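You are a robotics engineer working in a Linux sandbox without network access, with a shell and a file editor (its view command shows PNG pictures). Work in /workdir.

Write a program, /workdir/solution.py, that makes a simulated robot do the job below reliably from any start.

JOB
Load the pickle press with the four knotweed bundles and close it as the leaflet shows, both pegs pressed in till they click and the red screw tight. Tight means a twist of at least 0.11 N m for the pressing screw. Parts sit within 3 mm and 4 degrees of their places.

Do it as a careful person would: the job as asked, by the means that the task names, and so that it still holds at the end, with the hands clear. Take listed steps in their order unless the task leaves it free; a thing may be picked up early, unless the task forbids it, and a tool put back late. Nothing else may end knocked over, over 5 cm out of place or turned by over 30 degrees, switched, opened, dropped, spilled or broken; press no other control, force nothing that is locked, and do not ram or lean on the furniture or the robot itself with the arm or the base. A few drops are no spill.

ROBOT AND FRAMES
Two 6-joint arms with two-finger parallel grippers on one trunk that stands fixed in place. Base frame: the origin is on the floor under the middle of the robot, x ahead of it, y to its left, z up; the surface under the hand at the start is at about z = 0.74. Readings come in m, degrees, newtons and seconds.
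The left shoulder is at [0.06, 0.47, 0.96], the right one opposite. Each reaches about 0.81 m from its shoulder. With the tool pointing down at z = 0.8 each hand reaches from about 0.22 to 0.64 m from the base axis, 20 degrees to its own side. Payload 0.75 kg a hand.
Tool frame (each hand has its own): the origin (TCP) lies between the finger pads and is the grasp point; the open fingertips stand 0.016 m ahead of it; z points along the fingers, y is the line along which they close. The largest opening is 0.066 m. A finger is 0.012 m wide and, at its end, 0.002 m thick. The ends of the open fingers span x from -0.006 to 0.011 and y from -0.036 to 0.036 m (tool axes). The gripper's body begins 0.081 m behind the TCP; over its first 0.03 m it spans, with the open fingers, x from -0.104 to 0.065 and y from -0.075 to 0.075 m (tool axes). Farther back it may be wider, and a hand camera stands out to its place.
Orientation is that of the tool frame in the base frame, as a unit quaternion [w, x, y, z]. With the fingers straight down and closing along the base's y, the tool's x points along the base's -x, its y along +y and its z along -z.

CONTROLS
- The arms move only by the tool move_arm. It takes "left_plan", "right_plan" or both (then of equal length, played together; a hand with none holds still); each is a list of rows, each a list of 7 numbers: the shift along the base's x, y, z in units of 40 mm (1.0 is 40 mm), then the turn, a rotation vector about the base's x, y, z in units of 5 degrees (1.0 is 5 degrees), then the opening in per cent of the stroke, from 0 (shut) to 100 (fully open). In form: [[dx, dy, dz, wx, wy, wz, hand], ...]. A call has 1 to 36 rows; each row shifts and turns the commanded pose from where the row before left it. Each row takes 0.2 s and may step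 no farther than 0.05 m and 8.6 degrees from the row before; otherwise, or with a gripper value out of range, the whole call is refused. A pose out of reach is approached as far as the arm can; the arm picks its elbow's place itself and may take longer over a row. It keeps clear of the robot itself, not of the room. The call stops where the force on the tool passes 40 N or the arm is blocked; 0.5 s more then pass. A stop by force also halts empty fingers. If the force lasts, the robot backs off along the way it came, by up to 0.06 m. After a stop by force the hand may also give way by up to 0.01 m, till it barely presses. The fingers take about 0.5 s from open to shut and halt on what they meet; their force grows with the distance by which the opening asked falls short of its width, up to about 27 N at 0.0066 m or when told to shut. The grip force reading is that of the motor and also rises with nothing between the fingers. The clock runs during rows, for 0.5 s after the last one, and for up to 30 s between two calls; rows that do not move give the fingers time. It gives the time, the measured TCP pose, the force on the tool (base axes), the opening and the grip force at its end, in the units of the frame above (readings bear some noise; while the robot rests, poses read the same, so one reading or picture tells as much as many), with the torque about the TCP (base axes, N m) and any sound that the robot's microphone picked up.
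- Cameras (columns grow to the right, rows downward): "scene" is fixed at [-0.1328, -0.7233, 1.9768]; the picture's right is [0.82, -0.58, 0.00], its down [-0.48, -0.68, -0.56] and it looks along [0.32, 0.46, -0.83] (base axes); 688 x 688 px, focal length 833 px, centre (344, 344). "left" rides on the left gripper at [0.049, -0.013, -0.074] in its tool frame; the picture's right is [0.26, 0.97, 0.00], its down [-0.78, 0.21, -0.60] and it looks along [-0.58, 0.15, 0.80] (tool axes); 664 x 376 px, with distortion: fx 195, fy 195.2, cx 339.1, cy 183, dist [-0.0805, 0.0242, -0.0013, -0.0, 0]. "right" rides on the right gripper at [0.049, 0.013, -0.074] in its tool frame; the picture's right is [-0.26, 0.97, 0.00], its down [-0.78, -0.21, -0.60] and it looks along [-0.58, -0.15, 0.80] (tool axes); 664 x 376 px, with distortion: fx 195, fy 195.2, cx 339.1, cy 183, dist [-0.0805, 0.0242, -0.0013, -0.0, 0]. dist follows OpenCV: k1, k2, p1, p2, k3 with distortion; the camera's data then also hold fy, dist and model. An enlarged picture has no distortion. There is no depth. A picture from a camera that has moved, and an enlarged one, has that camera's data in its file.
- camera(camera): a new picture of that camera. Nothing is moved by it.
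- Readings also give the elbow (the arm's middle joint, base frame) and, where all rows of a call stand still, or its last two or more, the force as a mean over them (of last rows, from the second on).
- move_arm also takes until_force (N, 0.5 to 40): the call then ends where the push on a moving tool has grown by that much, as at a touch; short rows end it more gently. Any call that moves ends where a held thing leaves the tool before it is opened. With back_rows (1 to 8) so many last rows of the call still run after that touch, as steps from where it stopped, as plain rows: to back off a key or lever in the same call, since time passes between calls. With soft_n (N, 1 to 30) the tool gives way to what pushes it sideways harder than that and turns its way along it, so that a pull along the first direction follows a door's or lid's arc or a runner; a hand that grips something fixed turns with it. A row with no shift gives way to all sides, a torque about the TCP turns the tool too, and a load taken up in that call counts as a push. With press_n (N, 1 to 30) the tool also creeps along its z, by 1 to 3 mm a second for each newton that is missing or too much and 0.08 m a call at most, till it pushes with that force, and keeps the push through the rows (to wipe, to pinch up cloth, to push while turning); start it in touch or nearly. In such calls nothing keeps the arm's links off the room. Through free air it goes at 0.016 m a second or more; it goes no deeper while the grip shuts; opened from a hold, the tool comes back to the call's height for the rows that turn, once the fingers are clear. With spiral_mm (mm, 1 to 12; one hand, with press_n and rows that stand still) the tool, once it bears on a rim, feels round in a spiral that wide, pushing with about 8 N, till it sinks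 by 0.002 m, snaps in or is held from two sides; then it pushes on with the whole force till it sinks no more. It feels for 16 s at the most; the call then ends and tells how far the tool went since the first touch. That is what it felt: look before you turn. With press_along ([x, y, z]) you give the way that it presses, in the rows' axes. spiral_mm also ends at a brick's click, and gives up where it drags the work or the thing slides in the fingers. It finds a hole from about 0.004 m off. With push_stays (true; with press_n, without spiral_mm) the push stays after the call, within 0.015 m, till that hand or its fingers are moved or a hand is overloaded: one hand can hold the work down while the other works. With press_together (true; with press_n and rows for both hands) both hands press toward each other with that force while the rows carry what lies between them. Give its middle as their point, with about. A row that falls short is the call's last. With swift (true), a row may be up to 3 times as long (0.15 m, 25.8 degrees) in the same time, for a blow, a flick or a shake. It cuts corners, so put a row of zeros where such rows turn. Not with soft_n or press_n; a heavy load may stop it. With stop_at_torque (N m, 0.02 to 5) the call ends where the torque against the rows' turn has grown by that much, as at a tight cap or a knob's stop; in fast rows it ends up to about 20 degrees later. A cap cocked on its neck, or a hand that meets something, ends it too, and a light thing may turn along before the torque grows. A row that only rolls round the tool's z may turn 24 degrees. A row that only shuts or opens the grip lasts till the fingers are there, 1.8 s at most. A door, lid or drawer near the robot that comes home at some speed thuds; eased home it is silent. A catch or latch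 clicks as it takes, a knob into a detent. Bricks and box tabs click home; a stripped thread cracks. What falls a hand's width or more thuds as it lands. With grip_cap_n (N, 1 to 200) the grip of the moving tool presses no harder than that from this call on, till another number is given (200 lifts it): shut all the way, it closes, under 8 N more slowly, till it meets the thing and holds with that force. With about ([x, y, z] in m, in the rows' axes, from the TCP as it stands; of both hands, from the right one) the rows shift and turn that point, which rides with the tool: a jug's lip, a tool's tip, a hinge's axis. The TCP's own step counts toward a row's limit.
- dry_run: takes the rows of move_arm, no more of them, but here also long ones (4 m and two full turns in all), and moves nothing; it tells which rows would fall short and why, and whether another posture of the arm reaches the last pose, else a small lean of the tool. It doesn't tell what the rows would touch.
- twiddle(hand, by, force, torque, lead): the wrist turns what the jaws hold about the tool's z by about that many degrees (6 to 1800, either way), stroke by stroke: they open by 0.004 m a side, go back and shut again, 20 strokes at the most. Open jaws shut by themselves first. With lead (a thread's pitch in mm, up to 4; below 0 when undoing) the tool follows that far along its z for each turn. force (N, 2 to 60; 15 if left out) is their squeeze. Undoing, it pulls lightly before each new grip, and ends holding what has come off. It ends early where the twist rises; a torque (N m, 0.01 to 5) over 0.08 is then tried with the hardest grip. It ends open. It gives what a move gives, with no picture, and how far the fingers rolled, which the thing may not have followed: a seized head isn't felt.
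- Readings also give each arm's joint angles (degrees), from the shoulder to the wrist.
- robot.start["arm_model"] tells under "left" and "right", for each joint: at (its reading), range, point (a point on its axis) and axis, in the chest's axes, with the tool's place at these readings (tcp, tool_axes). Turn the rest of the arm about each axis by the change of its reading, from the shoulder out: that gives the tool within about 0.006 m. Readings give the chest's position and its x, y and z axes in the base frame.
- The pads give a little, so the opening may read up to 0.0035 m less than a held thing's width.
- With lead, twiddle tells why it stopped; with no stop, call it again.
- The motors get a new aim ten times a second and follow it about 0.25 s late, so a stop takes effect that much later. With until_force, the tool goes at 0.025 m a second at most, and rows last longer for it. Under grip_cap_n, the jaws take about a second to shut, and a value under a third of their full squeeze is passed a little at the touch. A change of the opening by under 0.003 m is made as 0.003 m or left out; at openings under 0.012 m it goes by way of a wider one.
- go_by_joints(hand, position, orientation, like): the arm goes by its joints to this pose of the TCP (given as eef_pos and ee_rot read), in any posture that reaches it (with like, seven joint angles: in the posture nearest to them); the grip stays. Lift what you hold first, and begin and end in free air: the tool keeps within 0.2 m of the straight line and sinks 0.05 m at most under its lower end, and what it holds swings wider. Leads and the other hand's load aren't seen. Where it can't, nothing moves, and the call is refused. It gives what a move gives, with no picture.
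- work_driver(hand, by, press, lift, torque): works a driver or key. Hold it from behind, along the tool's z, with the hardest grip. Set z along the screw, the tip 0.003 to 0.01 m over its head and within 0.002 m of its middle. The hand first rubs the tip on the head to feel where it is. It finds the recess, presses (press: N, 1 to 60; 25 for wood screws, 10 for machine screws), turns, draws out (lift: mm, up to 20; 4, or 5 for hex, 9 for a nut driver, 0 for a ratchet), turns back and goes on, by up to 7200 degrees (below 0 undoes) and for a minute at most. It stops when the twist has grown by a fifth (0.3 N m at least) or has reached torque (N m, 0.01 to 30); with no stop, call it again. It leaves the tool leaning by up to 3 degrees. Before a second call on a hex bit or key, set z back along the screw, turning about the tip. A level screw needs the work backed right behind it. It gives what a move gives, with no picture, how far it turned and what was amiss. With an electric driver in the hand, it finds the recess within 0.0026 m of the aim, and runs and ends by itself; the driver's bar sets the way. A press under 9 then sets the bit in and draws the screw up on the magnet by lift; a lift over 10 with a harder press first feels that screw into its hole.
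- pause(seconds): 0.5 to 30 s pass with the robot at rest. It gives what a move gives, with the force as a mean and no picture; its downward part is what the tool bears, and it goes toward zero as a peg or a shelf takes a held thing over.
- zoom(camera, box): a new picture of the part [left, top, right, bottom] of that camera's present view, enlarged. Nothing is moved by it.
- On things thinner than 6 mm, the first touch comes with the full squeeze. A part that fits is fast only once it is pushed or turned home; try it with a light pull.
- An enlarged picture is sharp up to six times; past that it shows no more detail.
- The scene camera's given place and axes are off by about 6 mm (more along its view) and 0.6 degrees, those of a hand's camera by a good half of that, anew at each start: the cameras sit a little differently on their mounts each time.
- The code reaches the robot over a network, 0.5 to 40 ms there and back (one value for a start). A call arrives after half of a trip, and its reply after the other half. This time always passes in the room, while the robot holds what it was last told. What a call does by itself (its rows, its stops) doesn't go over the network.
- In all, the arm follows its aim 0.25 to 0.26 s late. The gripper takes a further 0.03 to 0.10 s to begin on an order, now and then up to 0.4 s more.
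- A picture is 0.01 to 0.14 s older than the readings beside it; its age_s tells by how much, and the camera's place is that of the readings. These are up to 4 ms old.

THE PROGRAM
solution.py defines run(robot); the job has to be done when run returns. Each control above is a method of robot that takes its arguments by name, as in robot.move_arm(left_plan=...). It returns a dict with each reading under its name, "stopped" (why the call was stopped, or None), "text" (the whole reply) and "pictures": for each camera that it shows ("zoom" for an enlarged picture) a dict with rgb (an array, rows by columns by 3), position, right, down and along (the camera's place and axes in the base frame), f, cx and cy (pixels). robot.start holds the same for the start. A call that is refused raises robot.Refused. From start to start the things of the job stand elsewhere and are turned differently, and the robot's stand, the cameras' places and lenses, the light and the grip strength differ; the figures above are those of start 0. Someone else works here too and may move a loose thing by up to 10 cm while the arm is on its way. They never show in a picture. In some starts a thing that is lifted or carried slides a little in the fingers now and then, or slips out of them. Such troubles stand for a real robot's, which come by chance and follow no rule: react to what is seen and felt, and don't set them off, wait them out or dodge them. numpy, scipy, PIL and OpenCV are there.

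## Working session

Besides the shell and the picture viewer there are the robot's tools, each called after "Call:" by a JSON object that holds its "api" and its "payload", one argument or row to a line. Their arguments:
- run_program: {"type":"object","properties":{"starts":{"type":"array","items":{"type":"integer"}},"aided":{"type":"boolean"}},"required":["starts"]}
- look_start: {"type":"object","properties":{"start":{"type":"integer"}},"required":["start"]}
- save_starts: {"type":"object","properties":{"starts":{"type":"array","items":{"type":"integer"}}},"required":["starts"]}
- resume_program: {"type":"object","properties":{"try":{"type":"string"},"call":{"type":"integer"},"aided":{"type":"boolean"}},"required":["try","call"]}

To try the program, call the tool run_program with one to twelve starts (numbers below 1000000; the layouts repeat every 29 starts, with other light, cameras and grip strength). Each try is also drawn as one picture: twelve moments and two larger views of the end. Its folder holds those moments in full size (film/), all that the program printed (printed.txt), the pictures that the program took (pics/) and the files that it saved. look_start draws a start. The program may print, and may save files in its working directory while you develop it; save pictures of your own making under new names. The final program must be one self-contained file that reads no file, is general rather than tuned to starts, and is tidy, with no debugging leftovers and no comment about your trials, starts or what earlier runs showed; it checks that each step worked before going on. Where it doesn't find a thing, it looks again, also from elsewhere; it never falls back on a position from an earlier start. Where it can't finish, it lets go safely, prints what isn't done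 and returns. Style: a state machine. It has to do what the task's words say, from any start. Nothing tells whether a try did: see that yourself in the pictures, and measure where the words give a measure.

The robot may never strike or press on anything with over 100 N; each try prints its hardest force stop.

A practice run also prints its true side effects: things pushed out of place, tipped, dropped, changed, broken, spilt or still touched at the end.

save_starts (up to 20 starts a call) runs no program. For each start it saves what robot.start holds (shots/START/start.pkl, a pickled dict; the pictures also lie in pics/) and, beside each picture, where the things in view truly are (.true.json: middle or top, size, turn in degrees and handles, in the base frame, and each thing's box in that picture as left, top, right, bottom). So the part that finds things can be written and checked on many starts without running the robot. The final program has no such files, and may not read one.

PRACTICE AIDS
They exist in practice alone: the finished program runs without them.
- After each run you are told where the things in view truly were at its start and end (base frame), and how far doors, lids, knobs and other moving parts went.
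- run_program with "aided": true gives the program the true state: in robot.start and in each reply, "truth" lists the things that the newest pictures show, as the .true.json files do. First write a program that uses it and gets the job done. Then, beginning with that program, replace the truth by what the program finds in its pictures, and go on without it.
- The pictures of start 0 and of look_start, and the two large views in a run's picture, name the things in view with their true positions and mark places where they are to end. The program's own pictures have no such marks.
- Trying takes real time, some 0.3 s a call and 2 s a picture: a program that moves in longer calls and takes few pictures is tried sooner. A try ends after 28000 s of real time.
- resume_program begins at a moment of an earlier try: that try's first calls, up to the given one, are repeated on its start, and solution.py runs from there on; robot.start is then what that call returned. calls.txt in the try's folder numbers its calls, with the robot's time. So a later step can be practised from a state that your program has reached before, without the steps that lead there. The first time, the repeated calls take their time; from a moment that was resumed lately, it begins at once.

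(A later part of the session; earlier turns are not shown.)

```bash
cd /workdir; wc -l src/*.py; ls dev
```

```text
   119 src/a_geometry.py
   161 src/b_shapes.py
   253 src/c_vision.py
   184 src/d_arm.py
   220 src/e_map.py
   237 src/f_eyes.py
   261 src/g_planner.py
   328 src/h_skills.py
   492 src/i_job.py
  2255 total
__pycache__
base.py
brief.sh
build.py
e_009_start15.pkl
e_009_start18.pkl
e_009_start4.pkl
edata.py
emodel.py
eng0.py
fingerfit.py
hook.py
lag.py
lib0.py
m.png
m1.png
mont.py
off.py
plot.py
rect.py
shapefit.py
shapefit2.py
sol.py
src_v1
src_v2
t1.py
t10.py
t11.py
t12.py
t13.py
t14.py
t15.py
t16.py
t17.py
t2.py
t3.py
t4.py
t5.py
t6.py
t7.py
t8.py
t9.py
truths.py
u1.py
u2.py
x1.py
x2.py
x3.py
x4.py
x5.py
x6.py
x7.py
x8.py
```

View /workdir/dev/m.png

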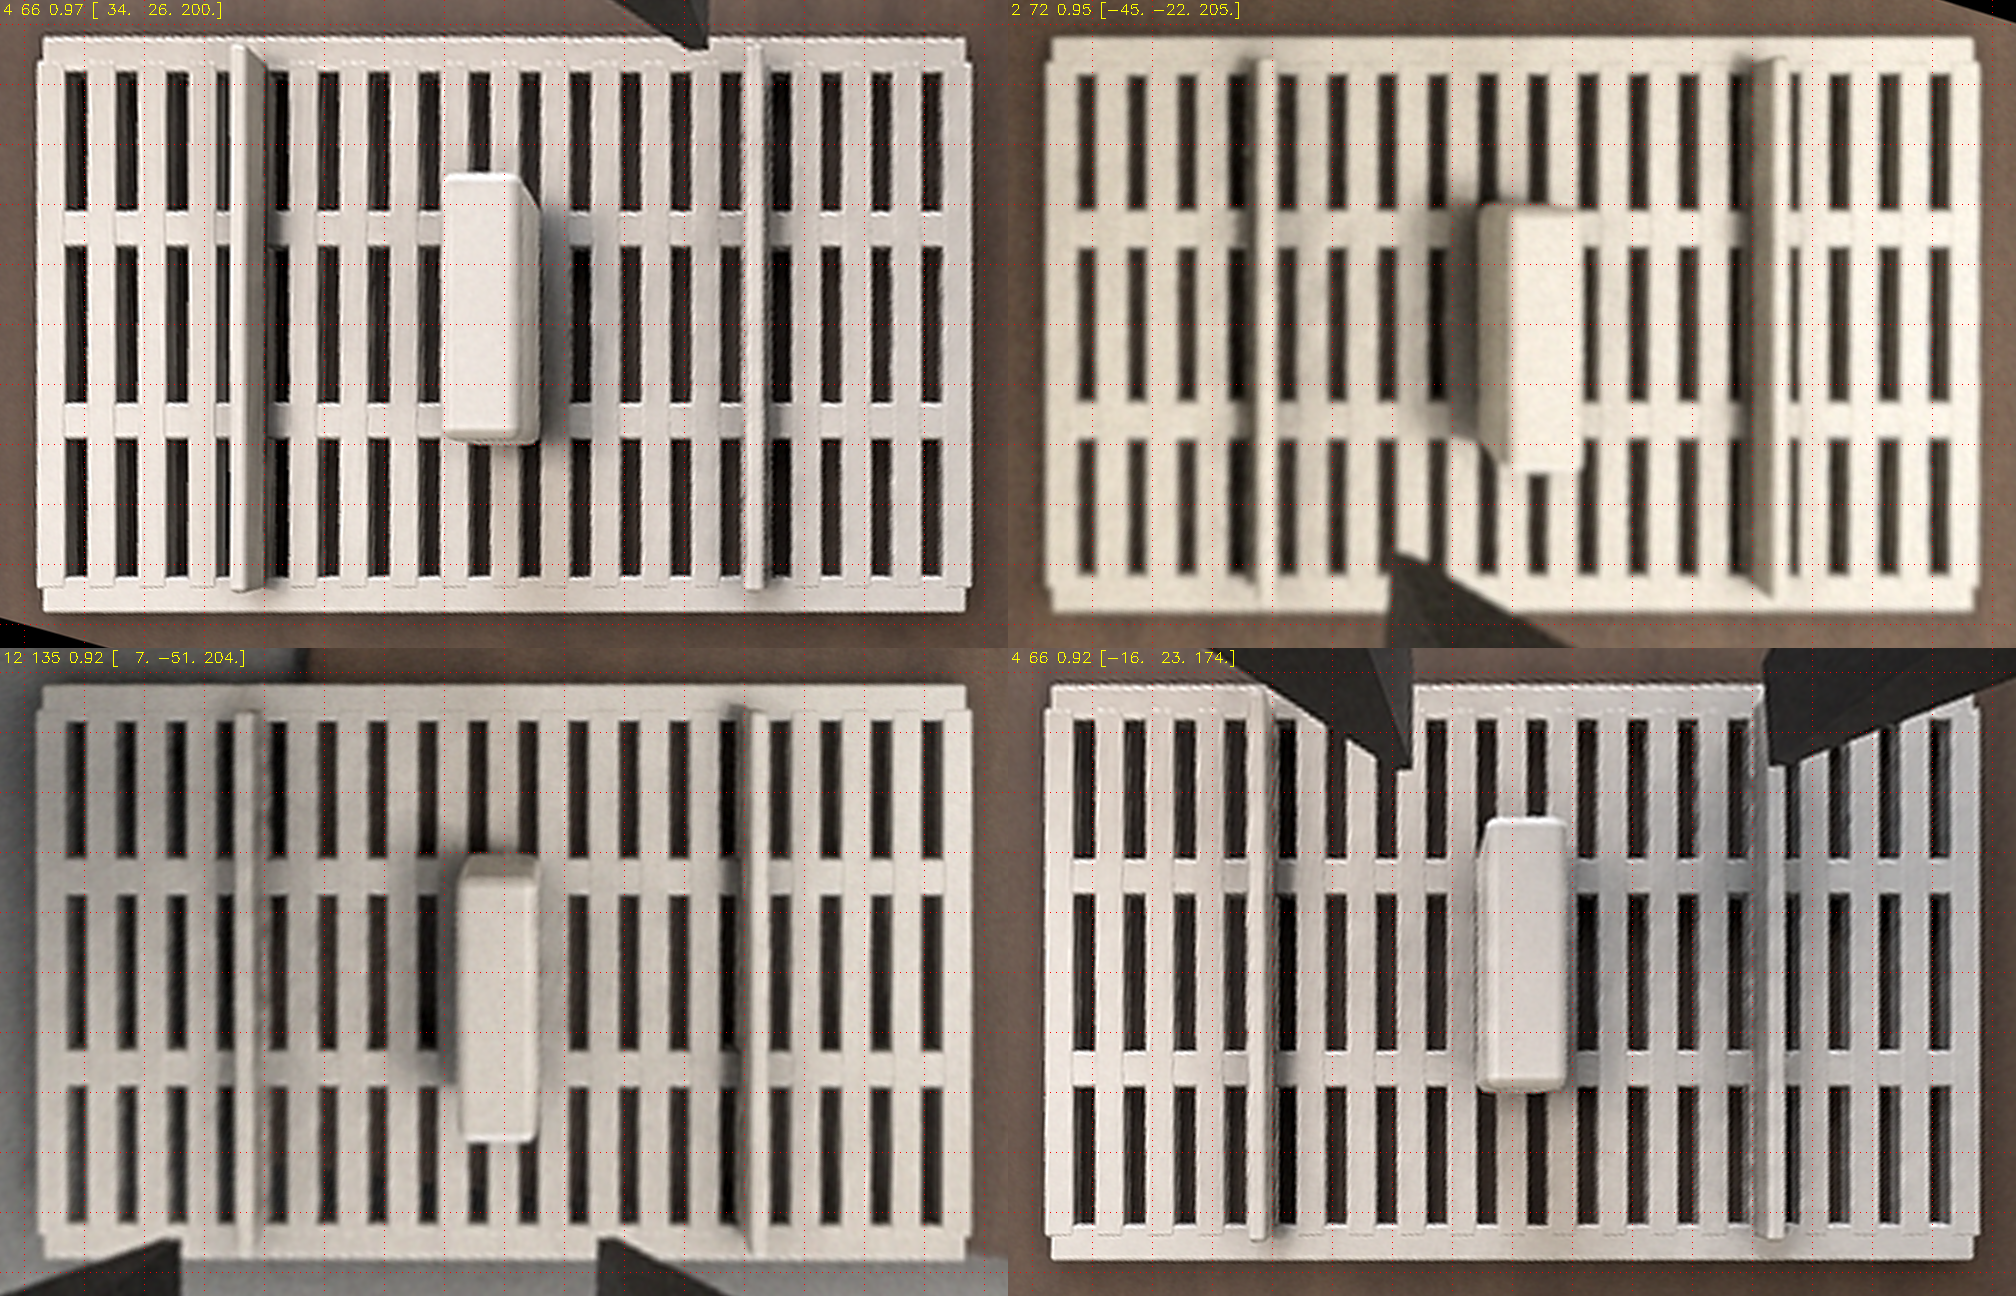

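```bash
cd /workdir; cat src/a_geometry.py src/b_shapes.py
```

```text
from contextlib import suppress
from copy import copy
from enum import Enum
from functools import cached_property, lru_cache

import cv2
import numpy as np
from scipy.spatial.transform import Rotation

MM = 0.001
X, Y, UP = np.eye(3)


# ---------------------------------------------------------------- poses

def norm(v):
    return np.linalg.norm(v, axis=-1)


def unit(v):
    v = np.asarray(v, float)
    return v / np.maximum(norm(v), 1e-12)[..., None]


def turn(vector):
    """Rotation matrix of a rotation vector in radians."""
    return cv2.Rodrigues(np.asarray(vector, float).reshape(3, 1))[0]


def turn_vector(rot):
    return Rotation.from_matrix(rot).as_rotvec()


def pose(rot=None, at=(0.0, 0.0, 0.0)):
    out = np.eye(4)
    if rot is not None:
        out[:3, :3] = rot
    out[:3, 3] = at
    return out


def shift(x=0.0, y=0.0, z=0.0):
    """The pose that only shifts, by so many millimetres."""
    return pose(at=np.array([x, y, z]) * MM)


def spin(axis, degrees):
    """The pose that only turns."""
    return pose(turn(unit(axis) * np.radians(degrees)))


def moved(t, by):
    out = np.array(t)
    out[..., :3, 3] += by
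    return out


def turned(t, axis, degrees):
    """A pose turned about its own origin, round an axis of the outer frame."""
    return pose(spin(axis, degrees)[:3, :3] @ t[:3, :3], t[:3, 3])


def nudged(t, twist):
    """A pose shifted by twist[:3] and turned about its own origin by twist[3:]."""
    return pose(turn(twist[3:]) @ t[:3, :3], t[:3, 3] + twist[:3])


def twist_to(a, b):
    """The twist that nudges pose a to pose b."""
    return np.r_[b[:3, 3] - a[:3, 3], turn_vector(b[:3, :3] @ a[:3, :3].T)]


def inverse(t):
    return pose(t[:3, :3].T, -t[:3, :3].T @ t[:3, 3])


def apply(t, points):
    return np.asarray(points, float) @ np.swapaxes(t[..., :3, :3], -1, -2) + (
        t[:3, 3] if t.ndim == 2 else t[..., None, :3, 3])


def yaw_of(t):
    return np.degrees(np.arctan2(t[1, 0], t[0, 0]))


def angle_between(a, b):
    return np.degrees(np.arccos(np.clip((unit(a) * unit(b)).sum(-1), -1.0, 1.0)))


def align(a, b):
    """The smallest rotation that takes direction a to direction b."""
    return spin(np.cross(a, b) + 1e-12, angle_between(a, b))[:3, :3]


def gap(a, b):
    """Distance (m) and angle (degrees) between two poses."""
    twist = twist_to(a, b)
    return norm(twist[:3]), np.degrees(norm(twist[3:]))


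def blend(a, b, share):
    return nudged(a, share * twist_to(a, b))


def spread(along, about, axes=None):
    """Covariance of a twist, from deviations in mm along and in degrees about three axes."""
    sigma = np.r_[np.broadcast_to(along, 3) * MM, np.radians(np.broadcast_to(about, 3))]
    frame = np.kron(np.eye(2), np.eye(3) if axes is None else axes[:3, :3])
    return frame @ np.diag(sigma ** 2) @ frame.T


def box_distance(at, boxes, points):
    """Distance from each point to the nearest of some boxes (low and high corners in the frame at)."""
    local = (np.asarray(points, np.float32) - np.float32(at[:3, 3])) @ np.float32(at[:3, :3])
    nearest = np.inf
    for low, high in np.float32(boxes):
        beyond = np.maximum(low - local, local - high)
        nearest = np.minimum(nearest, norm(np.maximum(beyond, 0)) + np.minimum(beyond.max(-1), 0))
    return nearest


# ---------------------------------------------------------------- shapes (sizes in mm)

TABLE = 0.74
BOARD_TOP = TABLE + 8 * MM


def block(x, y, z):
    """Corners of a box. A single number stands for the range from minus to plus that."""
    x, y, z = [(-side, side) if np.isscalar(side) else side for side in (x, y, z)]
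    return np.array([[a, b, c] for a in x for b in y for c in z]) * MM


def ring(radius, z, x=0.0, y=0.0, corners=36):
    angle = np.arange(corners) * 2 * np.pi / corners
    return np.column_stack([x + radius * np.cos(angle), y + radius * np.sin(angle),
                            np.full(corners, z)]) * MM


def rod(radius, z, x=0.0, y=0.0, corners=36):
    return np.vstack([ring(radius, end, x, y, corners) for end in z])


def bevelled_rod(radius, z, bevel):
    return np.vstack([rod(radius - bevel, z), rod(radius, (z[0] + bevel, z[1] - bevel))])


def rounded(halves, radius):
    """A box with rounded edges."""
    ways = unit([way for way in np.ndindex(3, 3, 3) if any(way)])
    octant = np.subtract(halves, radius) + radius * ways
    return np.vstack([octant * signs for signs in block(1, 1, 1)])


def lattice(piece, spacing):
    """Points on the surface of a piece with eight corners in the order that block gives them."""
    corners = piece.reshape(2, 2, 2, 3)
    counts = [int(norm(np.diff(corners, axis=axis)).max() / spacing) + 2 for axis in range(3)]
    shares = np.stack(np.meshgrid(*[np.linspace(0, 1, count) for count in counts]), -1).reshape(-1, 3)
    shares = shares[((shares == 0) | (shares == 1)).any(1)]
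    weights = np.stack([1 - shares, shares], 1)
    return np.einsum("ni,nj,nk,ijkd->nd", weights[..., 0], weights[..., 1], weights[..., 2], corners)


class Shape:
    """What a kind of thing looks like and what room it takes.

    tones: weights of the log colours in which it stands out from its surroundings, the surest first
    solids: convex pieces whose union gives its outline; holes: dark rings on its upper faces
    rest: its pose when it lies on a surface at height 0; period: yaw after which it looks the same
    unseen: pieces that take room but show no outline; grain: the finest detail worth a pixel
    lit: the pieces that show instead where only the upper faces catch the light
    fair: the share of its outline that lies on edges in a fair picture
    """

    def __init__(self, tones, solids, holes=(), rest=np.eye(4), period=180, unseen=(), grain=0.2, lit=None, fair=0.88):
        self.tones, self.solids, self.holes = np.atleast_2d(tones), solids, holes
        self.guises = [self] if lit is None else [Shape(tones, lit, holes), self]
        self.rest, self.period, self.grain, self.fair = rest, period, grain * MM, fair
        self.boxes = np.array([[piece.min(0), piece.max(0)] for piece in [*solids, *unseen]])
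        self.opaque = self.boxes[:len(solids)]
        self.points = np.vstack(solids)
        self.radius = norm(self.points).max()
        self.bounds = block(*np.array([self.points.min(0), self.points.max(0)]).T / MM)

    @cached_property
    def blocks(self):
        return [block(*box.T / MM) for box in self.boxes]

    @cached_property
    def skin(self):
        """Points all over the room that it takes."""
        return np.vstack([lattice(piece, 15 * MM) for piece in self.blocks])


WHITE, GREEN, RED, STALK, WOOD = np.array(
    [(1 / 3, 1 / 3, 1 / 3), (-1, 1, 0), (0.5, -0.5, 0), (0.1, 0.7, -0.8), (0.7, -0.5, -0.7)])

LUG = 96


def tub_walls(z):
    return [block(84, (50, 54), z), block(84, (-54, -50), z),
            block((80, 84), 54, z), block((-84, -80), 54, z)]


def lugs(z):
    return [block((84, 108), 16, z), block((-108, -84), 16, z)]


def stalks():
    """Six stalks in a hexagon round a core, lying along y."""
    outer = [rod(4.93, (-43, 43), 10 * np.cos(a), 10 * np.sin(a), 12) for a in np.radians(range(0, 360, 60))]
    return [apply(spin(X, 90), piece) for piece in outer + [rod(9, (-41, 41), corners=6)]]


TUB = Shape(WHITE, tub_walls((61, 66)) + lugs((52.5, 66)), [ring(4.75, 66, x) for x in (-LUG, LUG)],
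            unseen=tub_walls((0, 61)) + [block(84, 54, (0, 4))], lit=tub_walls((65.9, 66)) + lugs((65.9, 66)))
GRID = Shape(WHITE, [block(78, 48, (0, 4)), block(6, 20, (4, 26))],
             unseen=[block((40, 43), 45, (4, 12)), block((-43, -40), 45, (4, 12))],
             lit=[block(78, 48, (3.9, 4)), block(6, 20, (4, 26))])
PLATE = Shape(WHITE, [block(78, 48, (0, 4.5)), rod(14, (4.5, 21))],
              lit=[block(78, 48, (4.4, 4.5)), rod(14, (4.5, 21))])
LID = Shape(GREEN, [block(84, 54, (5.5, 10)), block(108, 16, (5.5, 10)), rod(19, (10, 26))],
            [ring(5.1, 10, x) for x in (-LUG, LUG)] + [ring(8.2, 26)])
LID_SEAT = shift(z=60.5)
LIDDED_TUB = Shape(GREEN, [apply(LID_SEAT, piece) for piece in LID.solids],
                   [apply(LID_SEAT, hole) for hole in LID.holes], unseen=[block(84, 54, (0, 66))] + lugs((52.5, 66)))
BUNDLE = Shape([STALK, GREEN, 0.4 * WHITE], stalks(), rest=shift(z=13.66), grain=0.65, fair=0.75)
PEG = Shape([WHITE, GREEN, -0.4 * WHITE],
            [bevelled_rod(10.05, (-7.5, 7.5), 0.6), bevelled_rod(4.45, (-23.3, -6), 1.1)],
            rest=shift(z=10) @ spin(X, 90), period=360, grain=0.25, fair=0.75)
SCREW = Shape(RED, [bevelled_rod(12.8, (-9, 9), 0.6), rounded((28, 7, 7.9), 3.8) + 0.6 * MM * UP,
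                    bevelled_rod(7.2, (-39.6, -7), 1.3)],
              rest=shift(z=13) @ spin(X, 90), period=360, grain=0.4, fair=0.8)
BUNDLE_BOARD = Shape(WOOD, [block(125, 110, (0, 8))], grain=0.8, fair=0.8)
SOCKETS = ((-82, 9.5, 4.8, 23), (-26, 9.5, 4.8, 23), (57, 14, 8.3, 28))
PRESS_BOARD = Shape(WOOD, [block(160, 115, (0, 8))], [ring(bore, top, 123, y) for y, _, bore, top in SOCKETS],
                    period=360, unseen=[rod(radius, (8, top), 123, y) for y, radius, _, top in SOCKETS],
                    grain=0.8, fair=0.8)
BOARDS = (BUNDLE_BOARD, PRESS_BOARD)
LEAFLET = Shape(WHITE, [block(210, (0, 303), (-2, 0))], rest=spin(X, 61), period=360,
                unseen=[block(200, (0, 290), (-170, 0))], grain=1.5, fair=0.8)
ROBOT_BODY = Shape(WHITE, [block((-400, 178), 650, (700, 820))]
                   + [block((-40, 160), (y - 100, y + 100), (820, 1030)) for y in (-470, 470)])
FOREARM = Shape(-WHITE, [block((-30, 330), 35, 35)])
NEXT_TABLE = Shape(WHITE, [block((-200, 500), (-1200, -645), (0, 280))])


def fingers(width, backs=(0, 64), margin=0.0):
    """The two fingers in the tool frame at an opening (m), between two distances from their tips."""
    pieces = []
    for side in (1, -1):
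        corners = []
        for back in (backs[0] - margin, backs[1]):
            inner = width / 2 / MM
            for x in (-2.1 - 0.32 * back - margin, 7.7 + 0.218 * back + margin):
                for y in (inner + 0.083 * back - margin, inner + 1.64 + 0.4 * back + margin):
                    corners.append([x, side * y, 16 - back])
        pieces.append(np.array(corners) * MM)
    return pieces


def finger_roots(width):
    inner = width / 2 / MM
    return [block(27, (side * (inner + 1), side * (inner + 25)), (-85, -47)) for side in (1, -1)]


HAND_BODY = [block(24, 75, (-125, -81)), block((-104, 65), 30, (-111, -81)),
             block((-135, 65), 36, (-160, -111)), block(45, 45, (-230, -160))]


@lru_cache(maxsize=64)
def hand_shape(width):
    stretches = [fingers(width, backs) for backs in ((0, 12), (12, 28), (28, 46), (46, 64))]
    return Shape(-WHITE, HAND_BODY + finger_roots(width) + sum(stretches, []))


def grown(piece, margin):
    return piece + margin * np.sign(np.round(piece - piece.mean(0), 6))
```

```bash
cd /workdir; cat src/c_vision.py src/d_arm.py
```

```text
# ---------------------------------------------------------------- pictures

def camera_pose(picture):
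    axes = np.column_stack([picture["right"], picture["down"], picture["along"]])
    left, _, right = np.linalg.svd(axes)
    return pose(left @ right, picture["position"])


def cross2(a, b):
    return a[..., 0] * b[..., 1] - a[..., 1] * b[..., 0]


class View:
    """A picture without distortion, and the pose of its camera."""

    NEAR = 0.008

    def __init__(self, rgb, focal, centre, camera):
        self.rgb, self.focal, self.centre, self.camera = rgb, focal, np.asarray(centre, float), camera
        self.size = np.array(rgb.shape[1::-1])
        self.log = np.log(cv2.GaussianBlur(rgb.astype(np.float32), (0, 0), 0.8) + 12)
        self.hidden = np.zeros(rgb.shape[:2], np.uint8)
        self.blockers = []

    @classmethod
    def of(cls, picture, camera):
        return cls(picture["rgb"], picture["f"], (picture["cx"] - 0.5, picture["cy"] - 0.5), camera)

    def coarser(self, focal):
        """This view scaled down so that its focal length is at most the given one."""
        if focal >= self.focal:
            return self
        scale = focal / self.focal
        rgb = cv2.resize(self.rgb, None, fx=scale, fy=scale, interpolation=cv2.INTER_AREA)
        return View(rgb, focal, (self.centre + 0.5) * scale - 0.5, self.camera)

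    def pixels(self, seen):
        """Pixels of points given in the camera's frame."""
        return seen[..., :2] / np.maximum(seen[..., 2:], 1e-4) * self.focal + self.centre

    def project(self, points):
        return self.pixels(apply(inverse(self.camera), points))

    def inside(self, pixels, border=0):
        return ((pixels >= border) & (pixels <= self.size - 1 - border)).all(-1)

    def hull(self, seen):
        """Corners of the outline of a convex piece, in the camera's frame."""
        front, behind = seen[seen[:, 2] >= self.NEAR], seen[seen[:, 2] < self.NEAR]
        if len(front) == 0:
            return None
        if len(behind):
            share = (front[:, None, 2:] - self.NEAR) / (front[:, None, 2:] - behind[None, :, 2:])
            seen = np.vstack([front, (front[:, None] + share * (behind[None] - front[:, None])).reshape(-1, 3)])
        return seen[cv2.convexHull(self.pixels(seen).astype(np.float32), returnPoints=False)[:, 0]]

    def cover(self, solids, at):
        """The mask of what these pieces cover."""
        mask = np.zeros_like(self.hidden)
        for piece in solids:
            corners = self.hull(apply(inverse(self.camera) @ at, piece))
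            if corners is not None:
                fixed = np.round(np.clip(self.pixels(corners), -1e5, 1e5) * 8).astype(np.int32)
                cv2.fillConvexPoly(mask, fixed, 1, shift=3)
        return mask

    def hide(self, solids, at):
        self.hidden |= cv2.dilate(self.cover(solids, at), np.ones((5, 5), np.uint8))

    def blocked(self, points):
        """Which points lie behind one of the blockers, given as (pose, boxes)."""
        hit = np.zeros(len(points), bool)
        for at, boxes in self.blockers:
            eye = apply(inverse(at), self.camera[:3, 3])
            rays = (apply(inverse(at), points) - eye)[:, None, None] + 1e-9
            shares = (boxes - eye) / rays
            enter, leave = shares.min(2).max(2), shares.max(2).min(2)
            hit |= ((enter < leave) & (leave > 0) & (enter < 1 - 2 * MM / norm(rays[:, 0]))).any(1)
        return hit

    def _walk(self, corners, spacing, stride):
        """Points along a hull, no closer than spacing (pixels) and stride (m), with their outward normals."""
        ends = np.roll(corners, -1, 0)
        steps = self.pixels(ends) - self.pixels(corners)
        counts = np.minimum(norm(steps) / spacing, norm(ends - corners) / stride) + 1e-9
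        starts = np.r_[0, np.cumsum(counts)]
        at = np.arange(0.5, starts[-1])
        i = np.searchsorted(starts, at, "right") - 1
        share = (at - starts[i]) / counts[i]
        return corners[i] + share[:, None] * (ends[i] - corners[i]), unit(steps[i, ::-1] * [1, -1])

    def outline(self, shape, at, spacing=4.0, whole=False):
        """Visible points of a thing's outline (camera frame), their normals, and which are on holes."""
        relative = inverse(self.camera) @ at
        hulls = [h for h in (self.hull(apply(relative, piece)) for piece in shape.solids) if h is not None]
        stride = 0.7 * spacing * norm(relative[:3, 3]) / self.focal
        parts = [np.zeros((0, 6))]
        for corners in hulls:
            seen, normals = self._walk(corners, spacing, stride)
            outside = self.pixels(seen) + 1.5 * normals
            keep = np.ones(len(seen), bool)
            for other in hulls:
                if other is not corners:
                    polygon = self.pixels(other)
                    keep &= (cross2(np.roll(polygon, -1, 0) - polygon, outside[:, None] - polygon) < 0).any(1)
            parts.append(np.column_stack([seen, normals, np.zeros(len(seen))])[keep])
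        for hole in shape.holes:
            seen = apply(relative, hole)
            if relative[:3, 2] @ unit(seen.mean(0)) < -0.3 and seen[:, 2].min() > self.NEAR:
                seen, normals = self._walk(self.hull(seen), spacing / 2, stride / 2)
                parts.append(np.column_stack([seen, -normals, np.ones(len(seen))]))
        rows = np.vstack(parts)
        if not whole and len(rows):
            rows = rows[self.inside(self.pixels(rows[:, :3]), 4)]
            x, y = np.round(self.pixels(rows[:, :3])).astype(int).T
            rows = rows[self.hidden[y, x] == 0]
            rows = rows[~self.blocked(apply(self.camera, rows[:, :3]))]
        return rows[:, :3], rows[:, 3:5], rows[:, 5] > 0

    def edges(self, tones, seen, normals, on_hole, reach):
        """Offset along each normal of the likeliest step down in one of the tones, and that step's strength."""
        steps = np.arange(-int(reach) - 3, int(reach) + 4, dtype=np.float32)
        line = self.pixels(seen)[:, None] + steps[None, :, None] * normals[:, None]
        sideways = np.column_stack([-normals[:, 1], normals[:, 0]])[:, None]
        profile = 0
        for side in (-1, 1, 0):
            grid = (line + side * sideways).astype(np.float32)
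            profile = profile + cv2.remap(self.log, grid, None, cv2.INTER_LINEAR, borderMode=cv2.BORDER_REPLICATE) / 3
        change = profile[:, :-2] - profile[:, 2:]
        fall = np.where(on_hole[:, None], change @ WHITE, (change @ np.transpose(tones)).max(-1))
        before, here, after, steps = fall[:, :-2], fall[:, 1:-1], fall[:, 2:], steps[2:-2]
        peak = (here >= before) & (here > after)
        peak &= cv2.remap(self.hidden, grid, None, cv2.INTER_NEAREST)[:, 2:-2] == 0
        merit = peak * np.sqrt(np.clip(here, 0, 0.3)) * np.exp(-0.5 * (steps / (0.8 * reach + 1)) ** 2)
        best = (np.arange(len(seen)), merit.argmax(1))
        bend = np.minimum(before - 2 * here + after, -1e-9)[best]
        offsets = steps[best[1]] + np.clip(0.5 * (before - after)[best] / bend, -0.5, 0.5)
        return offsets, np.where(merit[best] > 0, here[best], 0)

    def gradients(self, seen, normals, pivot):
        """How far each outline point moves along its normal for a twist of the thing about pivot."""
        depth = seen[:, 2:]
        push = self.focal / depth * np.column_stack([normals, -(normals * seen[:, :2]).sum(1) / depth[:, 0]])
        push = push @ self.camera[:3, :3].T
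        return np.column_stack([push, np.cross(apply(self.camera, seen) - pivot, push)])

    def colour(self, shape, at):
        """Log colours of the pixels that a thing covers."""
        mask = cv2.erode(self.cover(shape.solids, at), np.ones((3, 3), np.uint8))
        return self.log[(mask > 0) & (self.hidden == 0)]


class Fit:
    """A thing's outline laid on the edges in a view, starting from a guess near its expected pose.

    twist: from the expected pose to the one found; covariance: of that twist
    match: share of the visible outline that lies on edges; shown: share of the outline that is visible
    """

    REACHES = (12, 8, 5, 3, 2, 2)
    FAINT = 0.03
    INDEPENDENT_POINTS = 40

    def __init__(self, view, shape, expected, prior, guess=None):
        self.view, self.twist = view, np.zeros(6) if guess is None else twist_to(expected, guess)
        self.covariance, self.match, self.shown, self.surprise = prior, 0.0, 0.0, 0.0
        self.pose = nudged(expected, self.twist)
        stiffness = np.linalg.inv(prior)
        for reach in self.REACHES:
            seen, normals, on_hole = view.outline(shape, self.pose)
            if len(seen) < 8:
                return
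            slopes = view.gradients(seen, normals, self.pose[:3, 3])
            offsets, strengths = view.edges(shape.tones, seen, normals, on_hole, reach)
            trust = np.clip(strengths / 0.12, 0, 1) * (strengths > self.FAINT)
            trust *= min(0.5, self.INDEPENDENT_POINTS / len(offsets))
            step = np.zeros(6)
            for scale in reach / np.array([1, 2, 3, 4, 4]):
                weights = trust / (1 + ((offsets - slopes @ step) / max(scale, 1.0)) ** 2) ** 2
                information = slopes.T @ (slopes * weights[:, None]) + stiffness
                step = np.linalg.solve(information, slopes.T @ (weights * offsets) - stiffness @ self.twist)
            self.pose = nudged(self.pose, step)
            self.twist = twist_to(expected, self.pose)
        self.covariance = np.linalg.inv(information)
        self.match = np.mean((strengths > self.FAINT) & (abs(offsets - slopes @ step) < 1.5))
        self.shown = len(offsets) / max(len(view.outline(shape, self.pose, whole=True)[0]), 1)
        self.surprise = np.sqrt(self.twist @ stiffness @ self.twist)

    def merit(self):
        return self.match - 0.01 * self.surprise - 0.8 * max(0.25 - self.shown, 0)

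    @classmethod
    def best(cls, view, shape, expected, prior, guesses=(None,)):
        return max((cls(view, guise, expected, prior, guess) for guise in shape.guises for guess in guesses),
                   key=cls.merit)


class Sweep:
    """Scores a shape's outline against a view's edges at every place of a lattice on a plane."""

    DIRECTIONS = 24
    UNSEEN = 0.2

    def __init__(self, view, shape, step, distance):
        self.view, self.shape, self.step = view, shape, step
        self.scale = min(1.0, 1.5 * distance / (step * view.focal))
        size = np.maximum(np.round(view.size * self.scale).astype(int), 8)
        self.scale = size / view.size
        tone = cv2.resize(view.log, size, interpolation=cv2.INTER_AREA) @ np.float32(shape.tones[0])
        tone = cv2.GaussianBlur(tone, (0, 0), 0.8)
        dx, dy = cv2.Sobel(tone, -1, 1, 0) / 4, cv2.Sobel(tone, -1, 0, 1) / 4
        strength = np.hypot(dx, dy) + 0.04
        hidden = cv2.resize(view.hidden * 255, size, interpolation=cv2.INTER_AREA) > 0
        self.answers = []
        for angle in np.arange(self.DIRECTIONS) * 2 * np.pi / self.DIRECTIONS:
            answer = (np.maximum(-(dx * np.cos(angle) + dy * np.sin(angle)) / strength, 0) ** 3).astype(np.float32)
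            answer[hidden] = self.UNSEEN
            self.answers.append(answer)

    def scores(self, at, axes, cells, points):
        """Mean answer for the pose shifted by -cells..cells steps along each of two axes."""
        view, size = self.view, 2 * cells + 1
        extent = np.ptp(view.project(apply(at, self.shape.points)), axis=0).sum()
        seen, normals, on_hole = view.outline(self.shape, at, np.clip(extent / points, 1, 50), whole=True)
        seen, normals = seen[~on_hole], normals[~on_hole]
        total = np.zeros((size, size), np.float32)
        if len(seen) == 0:
            return total
        pick = np.linspace(0, len(seen) - 1, min(points, len(seen))).astype(int)
        centre = (view.centre + 0.5) * self.scale - 0.5
        lens = np.array([[view.focal * self.scale[0], 0, centre[0]],
                         [0, view.focal * self.scale[1], centre[1]], [0, 0, 1]])
        strides = lens @ view.camera[:3, :3].T @ np.transpose(axes) * self.step
        corners = seen[pick] @ lens.T - cells * strides.sum(1)
        kinds = np.round(np.arctan2(normals[pick, 1], normals[pick, 0]) / (2 * np.pi) * self.DIRECTIONS).astype(int)
        for corner, kind in zip(corners, kinds % self.DIRECTIONS):
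            total += cv2.warpPerspective(self.answers[kind], np.column_stack([strides, corner]), (size, size),
                                         flags=cv2.INTER_LINEAR | cv2.WARP_INVERSE_MAP, borderValue=self.UNSEEN)
        return total / len(pick)

    def peaks(self, poses, axes, span, count=1, points=48):
        """The best (score, pose) at separate places within span of any of the poses."""
        cells = int(np.ceil(span / self.step))
        scores = np.array([self.scores(at, axes, cells, points) for at in poses])
        best, found = scores.max(0), []
        for _ in range(count):
            row, column = np.unravel_index(best.argmax(), best.shape)
            offset = (np.array([column, row]) - cells) * self.step @ np.array(axes)
            found.append((best[row, column], moved(poses[scores[:, row, column].argmax()], offset)))
            cv2.circle(best, (int(column), int(row)), int(np.ceil(0.015 / self.step)), 0, -1)
        return found


# ---------------------------------------------------------------- arms

class Setback(Exception):
    """A step did not go as planned."""


class Arm:
    """One arm. Postures are (waist, upper arm's rise, elbow bend, forearm roll, wrist pitch, wrist roll) in degrees.

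    All poses here are in terms of the arm's readings. Its joints stick, so each is aimed past its
    goal by the band of its friction, on the side towards which it moves.
    """

    UPPER_ARM, FOREARM, HAND = 0.3059, 0.300, 0.1997
    OPEN = 0.066
    LOWEST = np.array([-170, 14, 22, -165, 14, -170])
    HIGHEST = np.array([170, 170, 158, 165, 120, 170])
    BANDS = np.array([0.15, 0.65, 0.35, 0.15, 0.2, 0.2])
    LEAST_TRAVEL = np.array([0.35, 0.5, 0.5, 0.5, 0.5, 0.5])

    def __init__(self, robot, side):
        self.robot, self.side = robot, side
        self.shoulder = np.add(robot.start["chest position"], robot.start["arm_model"][side]["point"][1])
        self.trim, self.heard = np.zeros(6), ""
        self.note(robot.start)
        self.opening, self.trouble = self.width, None
        self._restart()

    def postures(self, poses):
        """Postures for tool poses; not a number where a pose is out of reach."""
        across, along = poses[..., :3, 0], poses[..., :3, 2]
        wrist = poses[..., :3, 3] - self.HAND * along - self.shoulder
        reach, upper, fore = norm(wrist), self.UPPER_ARM, self.FOREARM
        with np.errstate(invalid="ignore"):
            rise = np.arcsin(wrist[..., 2] / reach)
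            up = rise + np.arccos((reach ** 2 + upper ** 2 - fore ** 2) / (2 * reach * upper))
            down = rise - np.arccos((reach ** 2 + fore ** 2 - upper ** 2) / (2 * reach * fore))
        waist = np.arctan2(wrist[..., 1], wrist[..., 0])
        ahead, left, above = self._forearm_axes(waist, down)
        roll = np.arctan2((along * left).sum(-1), -(along * above).sum(-1))
        pitch = np.arccos(np.clip((along * ahead).sum(-1), -1, 1))
        hinge = np.cos(roll)[..., None] * left + np.sin(roll)[..., None] * above
        twist = np.arctan2((across * hinge).sum(-1), -(across * np.cross(along, hinge)).sum(-1))
        return np.degrees(np.stack([waist, up, up - down, roll, pitch, twist], -1))

    @staticmethod
    def _forearm_axes(waist, rise):
        ahead = np.stack([np.cos(rise) * np.cos(waist), np.cos(rise) * np.sin(waist), np.sin(rise)], -1)
        left = np.stack([-np.sin(waist), np.cos(waist), 0 * waist], -1)
        return ahead, left, np.cross(ahead, left)

    def joints(self, postures):
        """Places of the elbow and the wrist."""
        waist, up, bend = np.moveaxis(np.radians(postures)[..., :3], -1, 0)
        elbow = self.shoulder + self.UPPER_ARM * self._forearm_axes(waist, up)[0]
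        return elbow, elbow + self.FOREARM * self._forearm_axes(waist, up - bend)[0]

    def poses(self, postures):
        waist, up, bend, roll, pitch, twist = np.moveaxis(np.radians(postures), -1, 0)
        ahead, left, above = self._forearm_axes(waist, up - bend)
        roll, pitch, twist = roll[..., None], pitch[..., None], twist[..., None]
        hinge = np.cos(roll) * left + np.sin(roll) * above
        along = np.cos(pitch) * ahead + np.sin(pitch) * np.cross(hinge, ahead)
        across = np.sin(twist) * hinge - np.cos(twist) * np.cross(along, hinge)
        out = np.zeros(np.shape(waist) + (4, 4))
        out[..., :3, :] = np.stack([across, np.cross(along, across), along,
                                    self.joints(postures)[1] + self.HAND * along], -1)
        out[..., 3, 3] = 1
        return out

    def slack(self, postures):
        """Degrees left to the nearest joint limit; negative where a posture is not to be had."""
        return np.nan_to_num(np.minimum(postures - self.LOWEST, self.HIGHEST - postures).min(-1), nan=-99)

    def note(self, reply):
        w, x, y, z = reply[self.side + "_ee_rot"]
        self.tool = pose(Rotation.from_quat([x, y, z, w]).as_matrix(), reply[self.side + "_eef_pos"])
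        self.posture = self.postures(self.tool)
        self.width = reply[self.side + "_width"]
        self.force = np.array(reply[self.side + "_ft_force"])
        self.moment = np.array(reply[self.side + "_moment"])
        self.heard += str(reply.get("heard") or "")
        self.reply = reply

    def _restart(self):
        self.commanded, self.aim, self.goal = self.tool, self.posture, self.posture
        self.sides = np.zeros(6)

    def resync(self):
        """Make the present pose the one asked for, after the robot has changed that by itself."""
        self._restart()
        turned_by = np.roll(Rotation.from_matrix(self.tool[:3, :3]).as_quat(), 1)
        with suppress(self.robot.Refused):
            self.note(self.robot.go_by_joints(hand=self.side, position=self.tool[:3, 3].tolist(),
                                              orientation=turned_by.tolist(),
                                              like=self.reply[self.side + "_joint angles"]))

    def _row(self, target):
        """The row from the commanded pose to target, in the steps to which the robot rounds."""
        step = twist_to(self.commanded, target)
        metres, degrees = np.round(step[:3], 4), np.round(np.degrees(step[3:]), 1)
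        self.commanded = nudged(self.commanded, np.r_[metres, np.radians(degrees)])
        return [*(metres / 0.04).tolist(), *(degrees / 5).tolist(),
                float(np.clip(100 * self.opening / self.OPEN, 0, 100))]

    def _play(self, rows, **guards):
        for first in range(0, len(rows), 36):
            self.note(self.robot.move_arm(**{self.side + "_plan": rows[first:first + 36]}, **guards))
            self.trouble = self.reply["stopped"] or ("out of reach" if "out of reach" in self.reply["text"] else None)
            if self.trouble or "press_n" in guards:
                self.resync()
            if self.trouble:
                return False
        return True

    def follow(self, path, pace=0.03, **guards):
        """Go through postures, at most pace metres a row. Tells whether it got through unstopped."""
        aims = [self.aim]
        for posture in path:
            self.sides = np.where(abs(posture - self.goal) > 0.03, np.sign(posture - self.goal), self.sides)
            self.goal = np.array(posture)
            aim = self.goal + self.trim + self.sides * self.BANDS
            between = self.poses(np.linspace(aims[-1], aim, 9))
            distance, angle = 8 * np.max([gap(a, b) for a, b in zip(between, between[1:])], axis=0)
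            count = int(max(distance / pace, angle / 6, abs(aim - aims[-1]).max() / 8)) + 1
            aims += list(np.linspace(aims[-1], aim, count + 1)[1:])
        self.aim = aims[-1]
        return self._play([self._row(target) for target in self.poses(np.array(aims[1:]))], **guards)

    def straight(self, start, target, step=0.015):
        """Postures along a straight line, slowing down towards its end."""
        distance, angle = gap(start, target)
        count = int(max(distance / step, angle / 4)) + 1
        shares = np.r_[np.arange(1, count), count - np.array([0.5, 0.2, 0.05, 0, 0])] / count
        path = self.postures(np.array([blend(start, target, share) for share in shares]))
        if self.slack(path).min() < -5:
            raise Setback(f"the {self.side} arm cannot follow the way")
        return list(path)

    def line(self, target, **guards):
        return self.follow(self.straight(self.poses(self.goal), target), **guards)

    def stroke(self, start, target, **guards):
        """Go to start and from there straight to target, with every joint freed from where it stuck."""
        way = self.postures(start) - self.postures(target)
        wind_up = np.where(way < -0.05, -1, 1) * np.maximum(self.LEAST_TRAVEL - abs(way), 0)
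        lead_in = self.straight(self.poses(self.goal), start)[:-5] + [self.postures(start) + wind_up] * 2
        return self.follow(lead_in + self.straight(start, target), **guards)

    def settle(self, start, target, within=0.7 * MM, tries=5):
        """Repeat a stroke through free air, trimming its aim till the readings agree with the target."""
        for attempt in range(tries):
            if not self.stroke(start, target):
                return False
            if norm(self.lag() * [1, 1, 0.5]) < within and gap(self.tool, target)[1] < 1:
                break
            self.trim = np.clip(self.trim + (self.goal - self.posture) * (0.6 if attempt else 1.0), -3, 3)
        return True

    def feel(self, way, force, radius):
        """Press along a way, feeling round in a spiral (radius in mm) for a place to sink in."""
        self._play([self._row(self.commanded)] * 2, press_n=force, spiral_mm=radius, press_along=way.tolist())

    def twist(self, axis, degrees, advance, torque):
        """Turn about and advance (m) along an axis, given as a pose, in one go. Tells whether the torque was met."""
        start = inverse(axis) @ self.commanded
        shares = np.linspace(0, 1, int(np.ceil(degrees / 5)) + 1)[1:]
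        self._play([self._row(axis @ moved(spin(UP, share * degrees), share * advance * UP) @ start)
                    for share in shares], stop_at_torque=torque)
        self.resync()
        if self.trouble and "torque" not in self.trouble:
            raise Setback(f"the {self.side} arm was held back: {self.trouble}")
        return bool(self.trouble)

    def lag(self):
        """How far the tool is held back from the pose last asked for."""
        return self.poses(self.goal)[:3, 3] - self.tool[:3, 3]

    def grip(self, opening):
        self.opening = min(opening, self.OPEN)
        self._play([self._row(self.commanded)] * 2)
        return self.width
```

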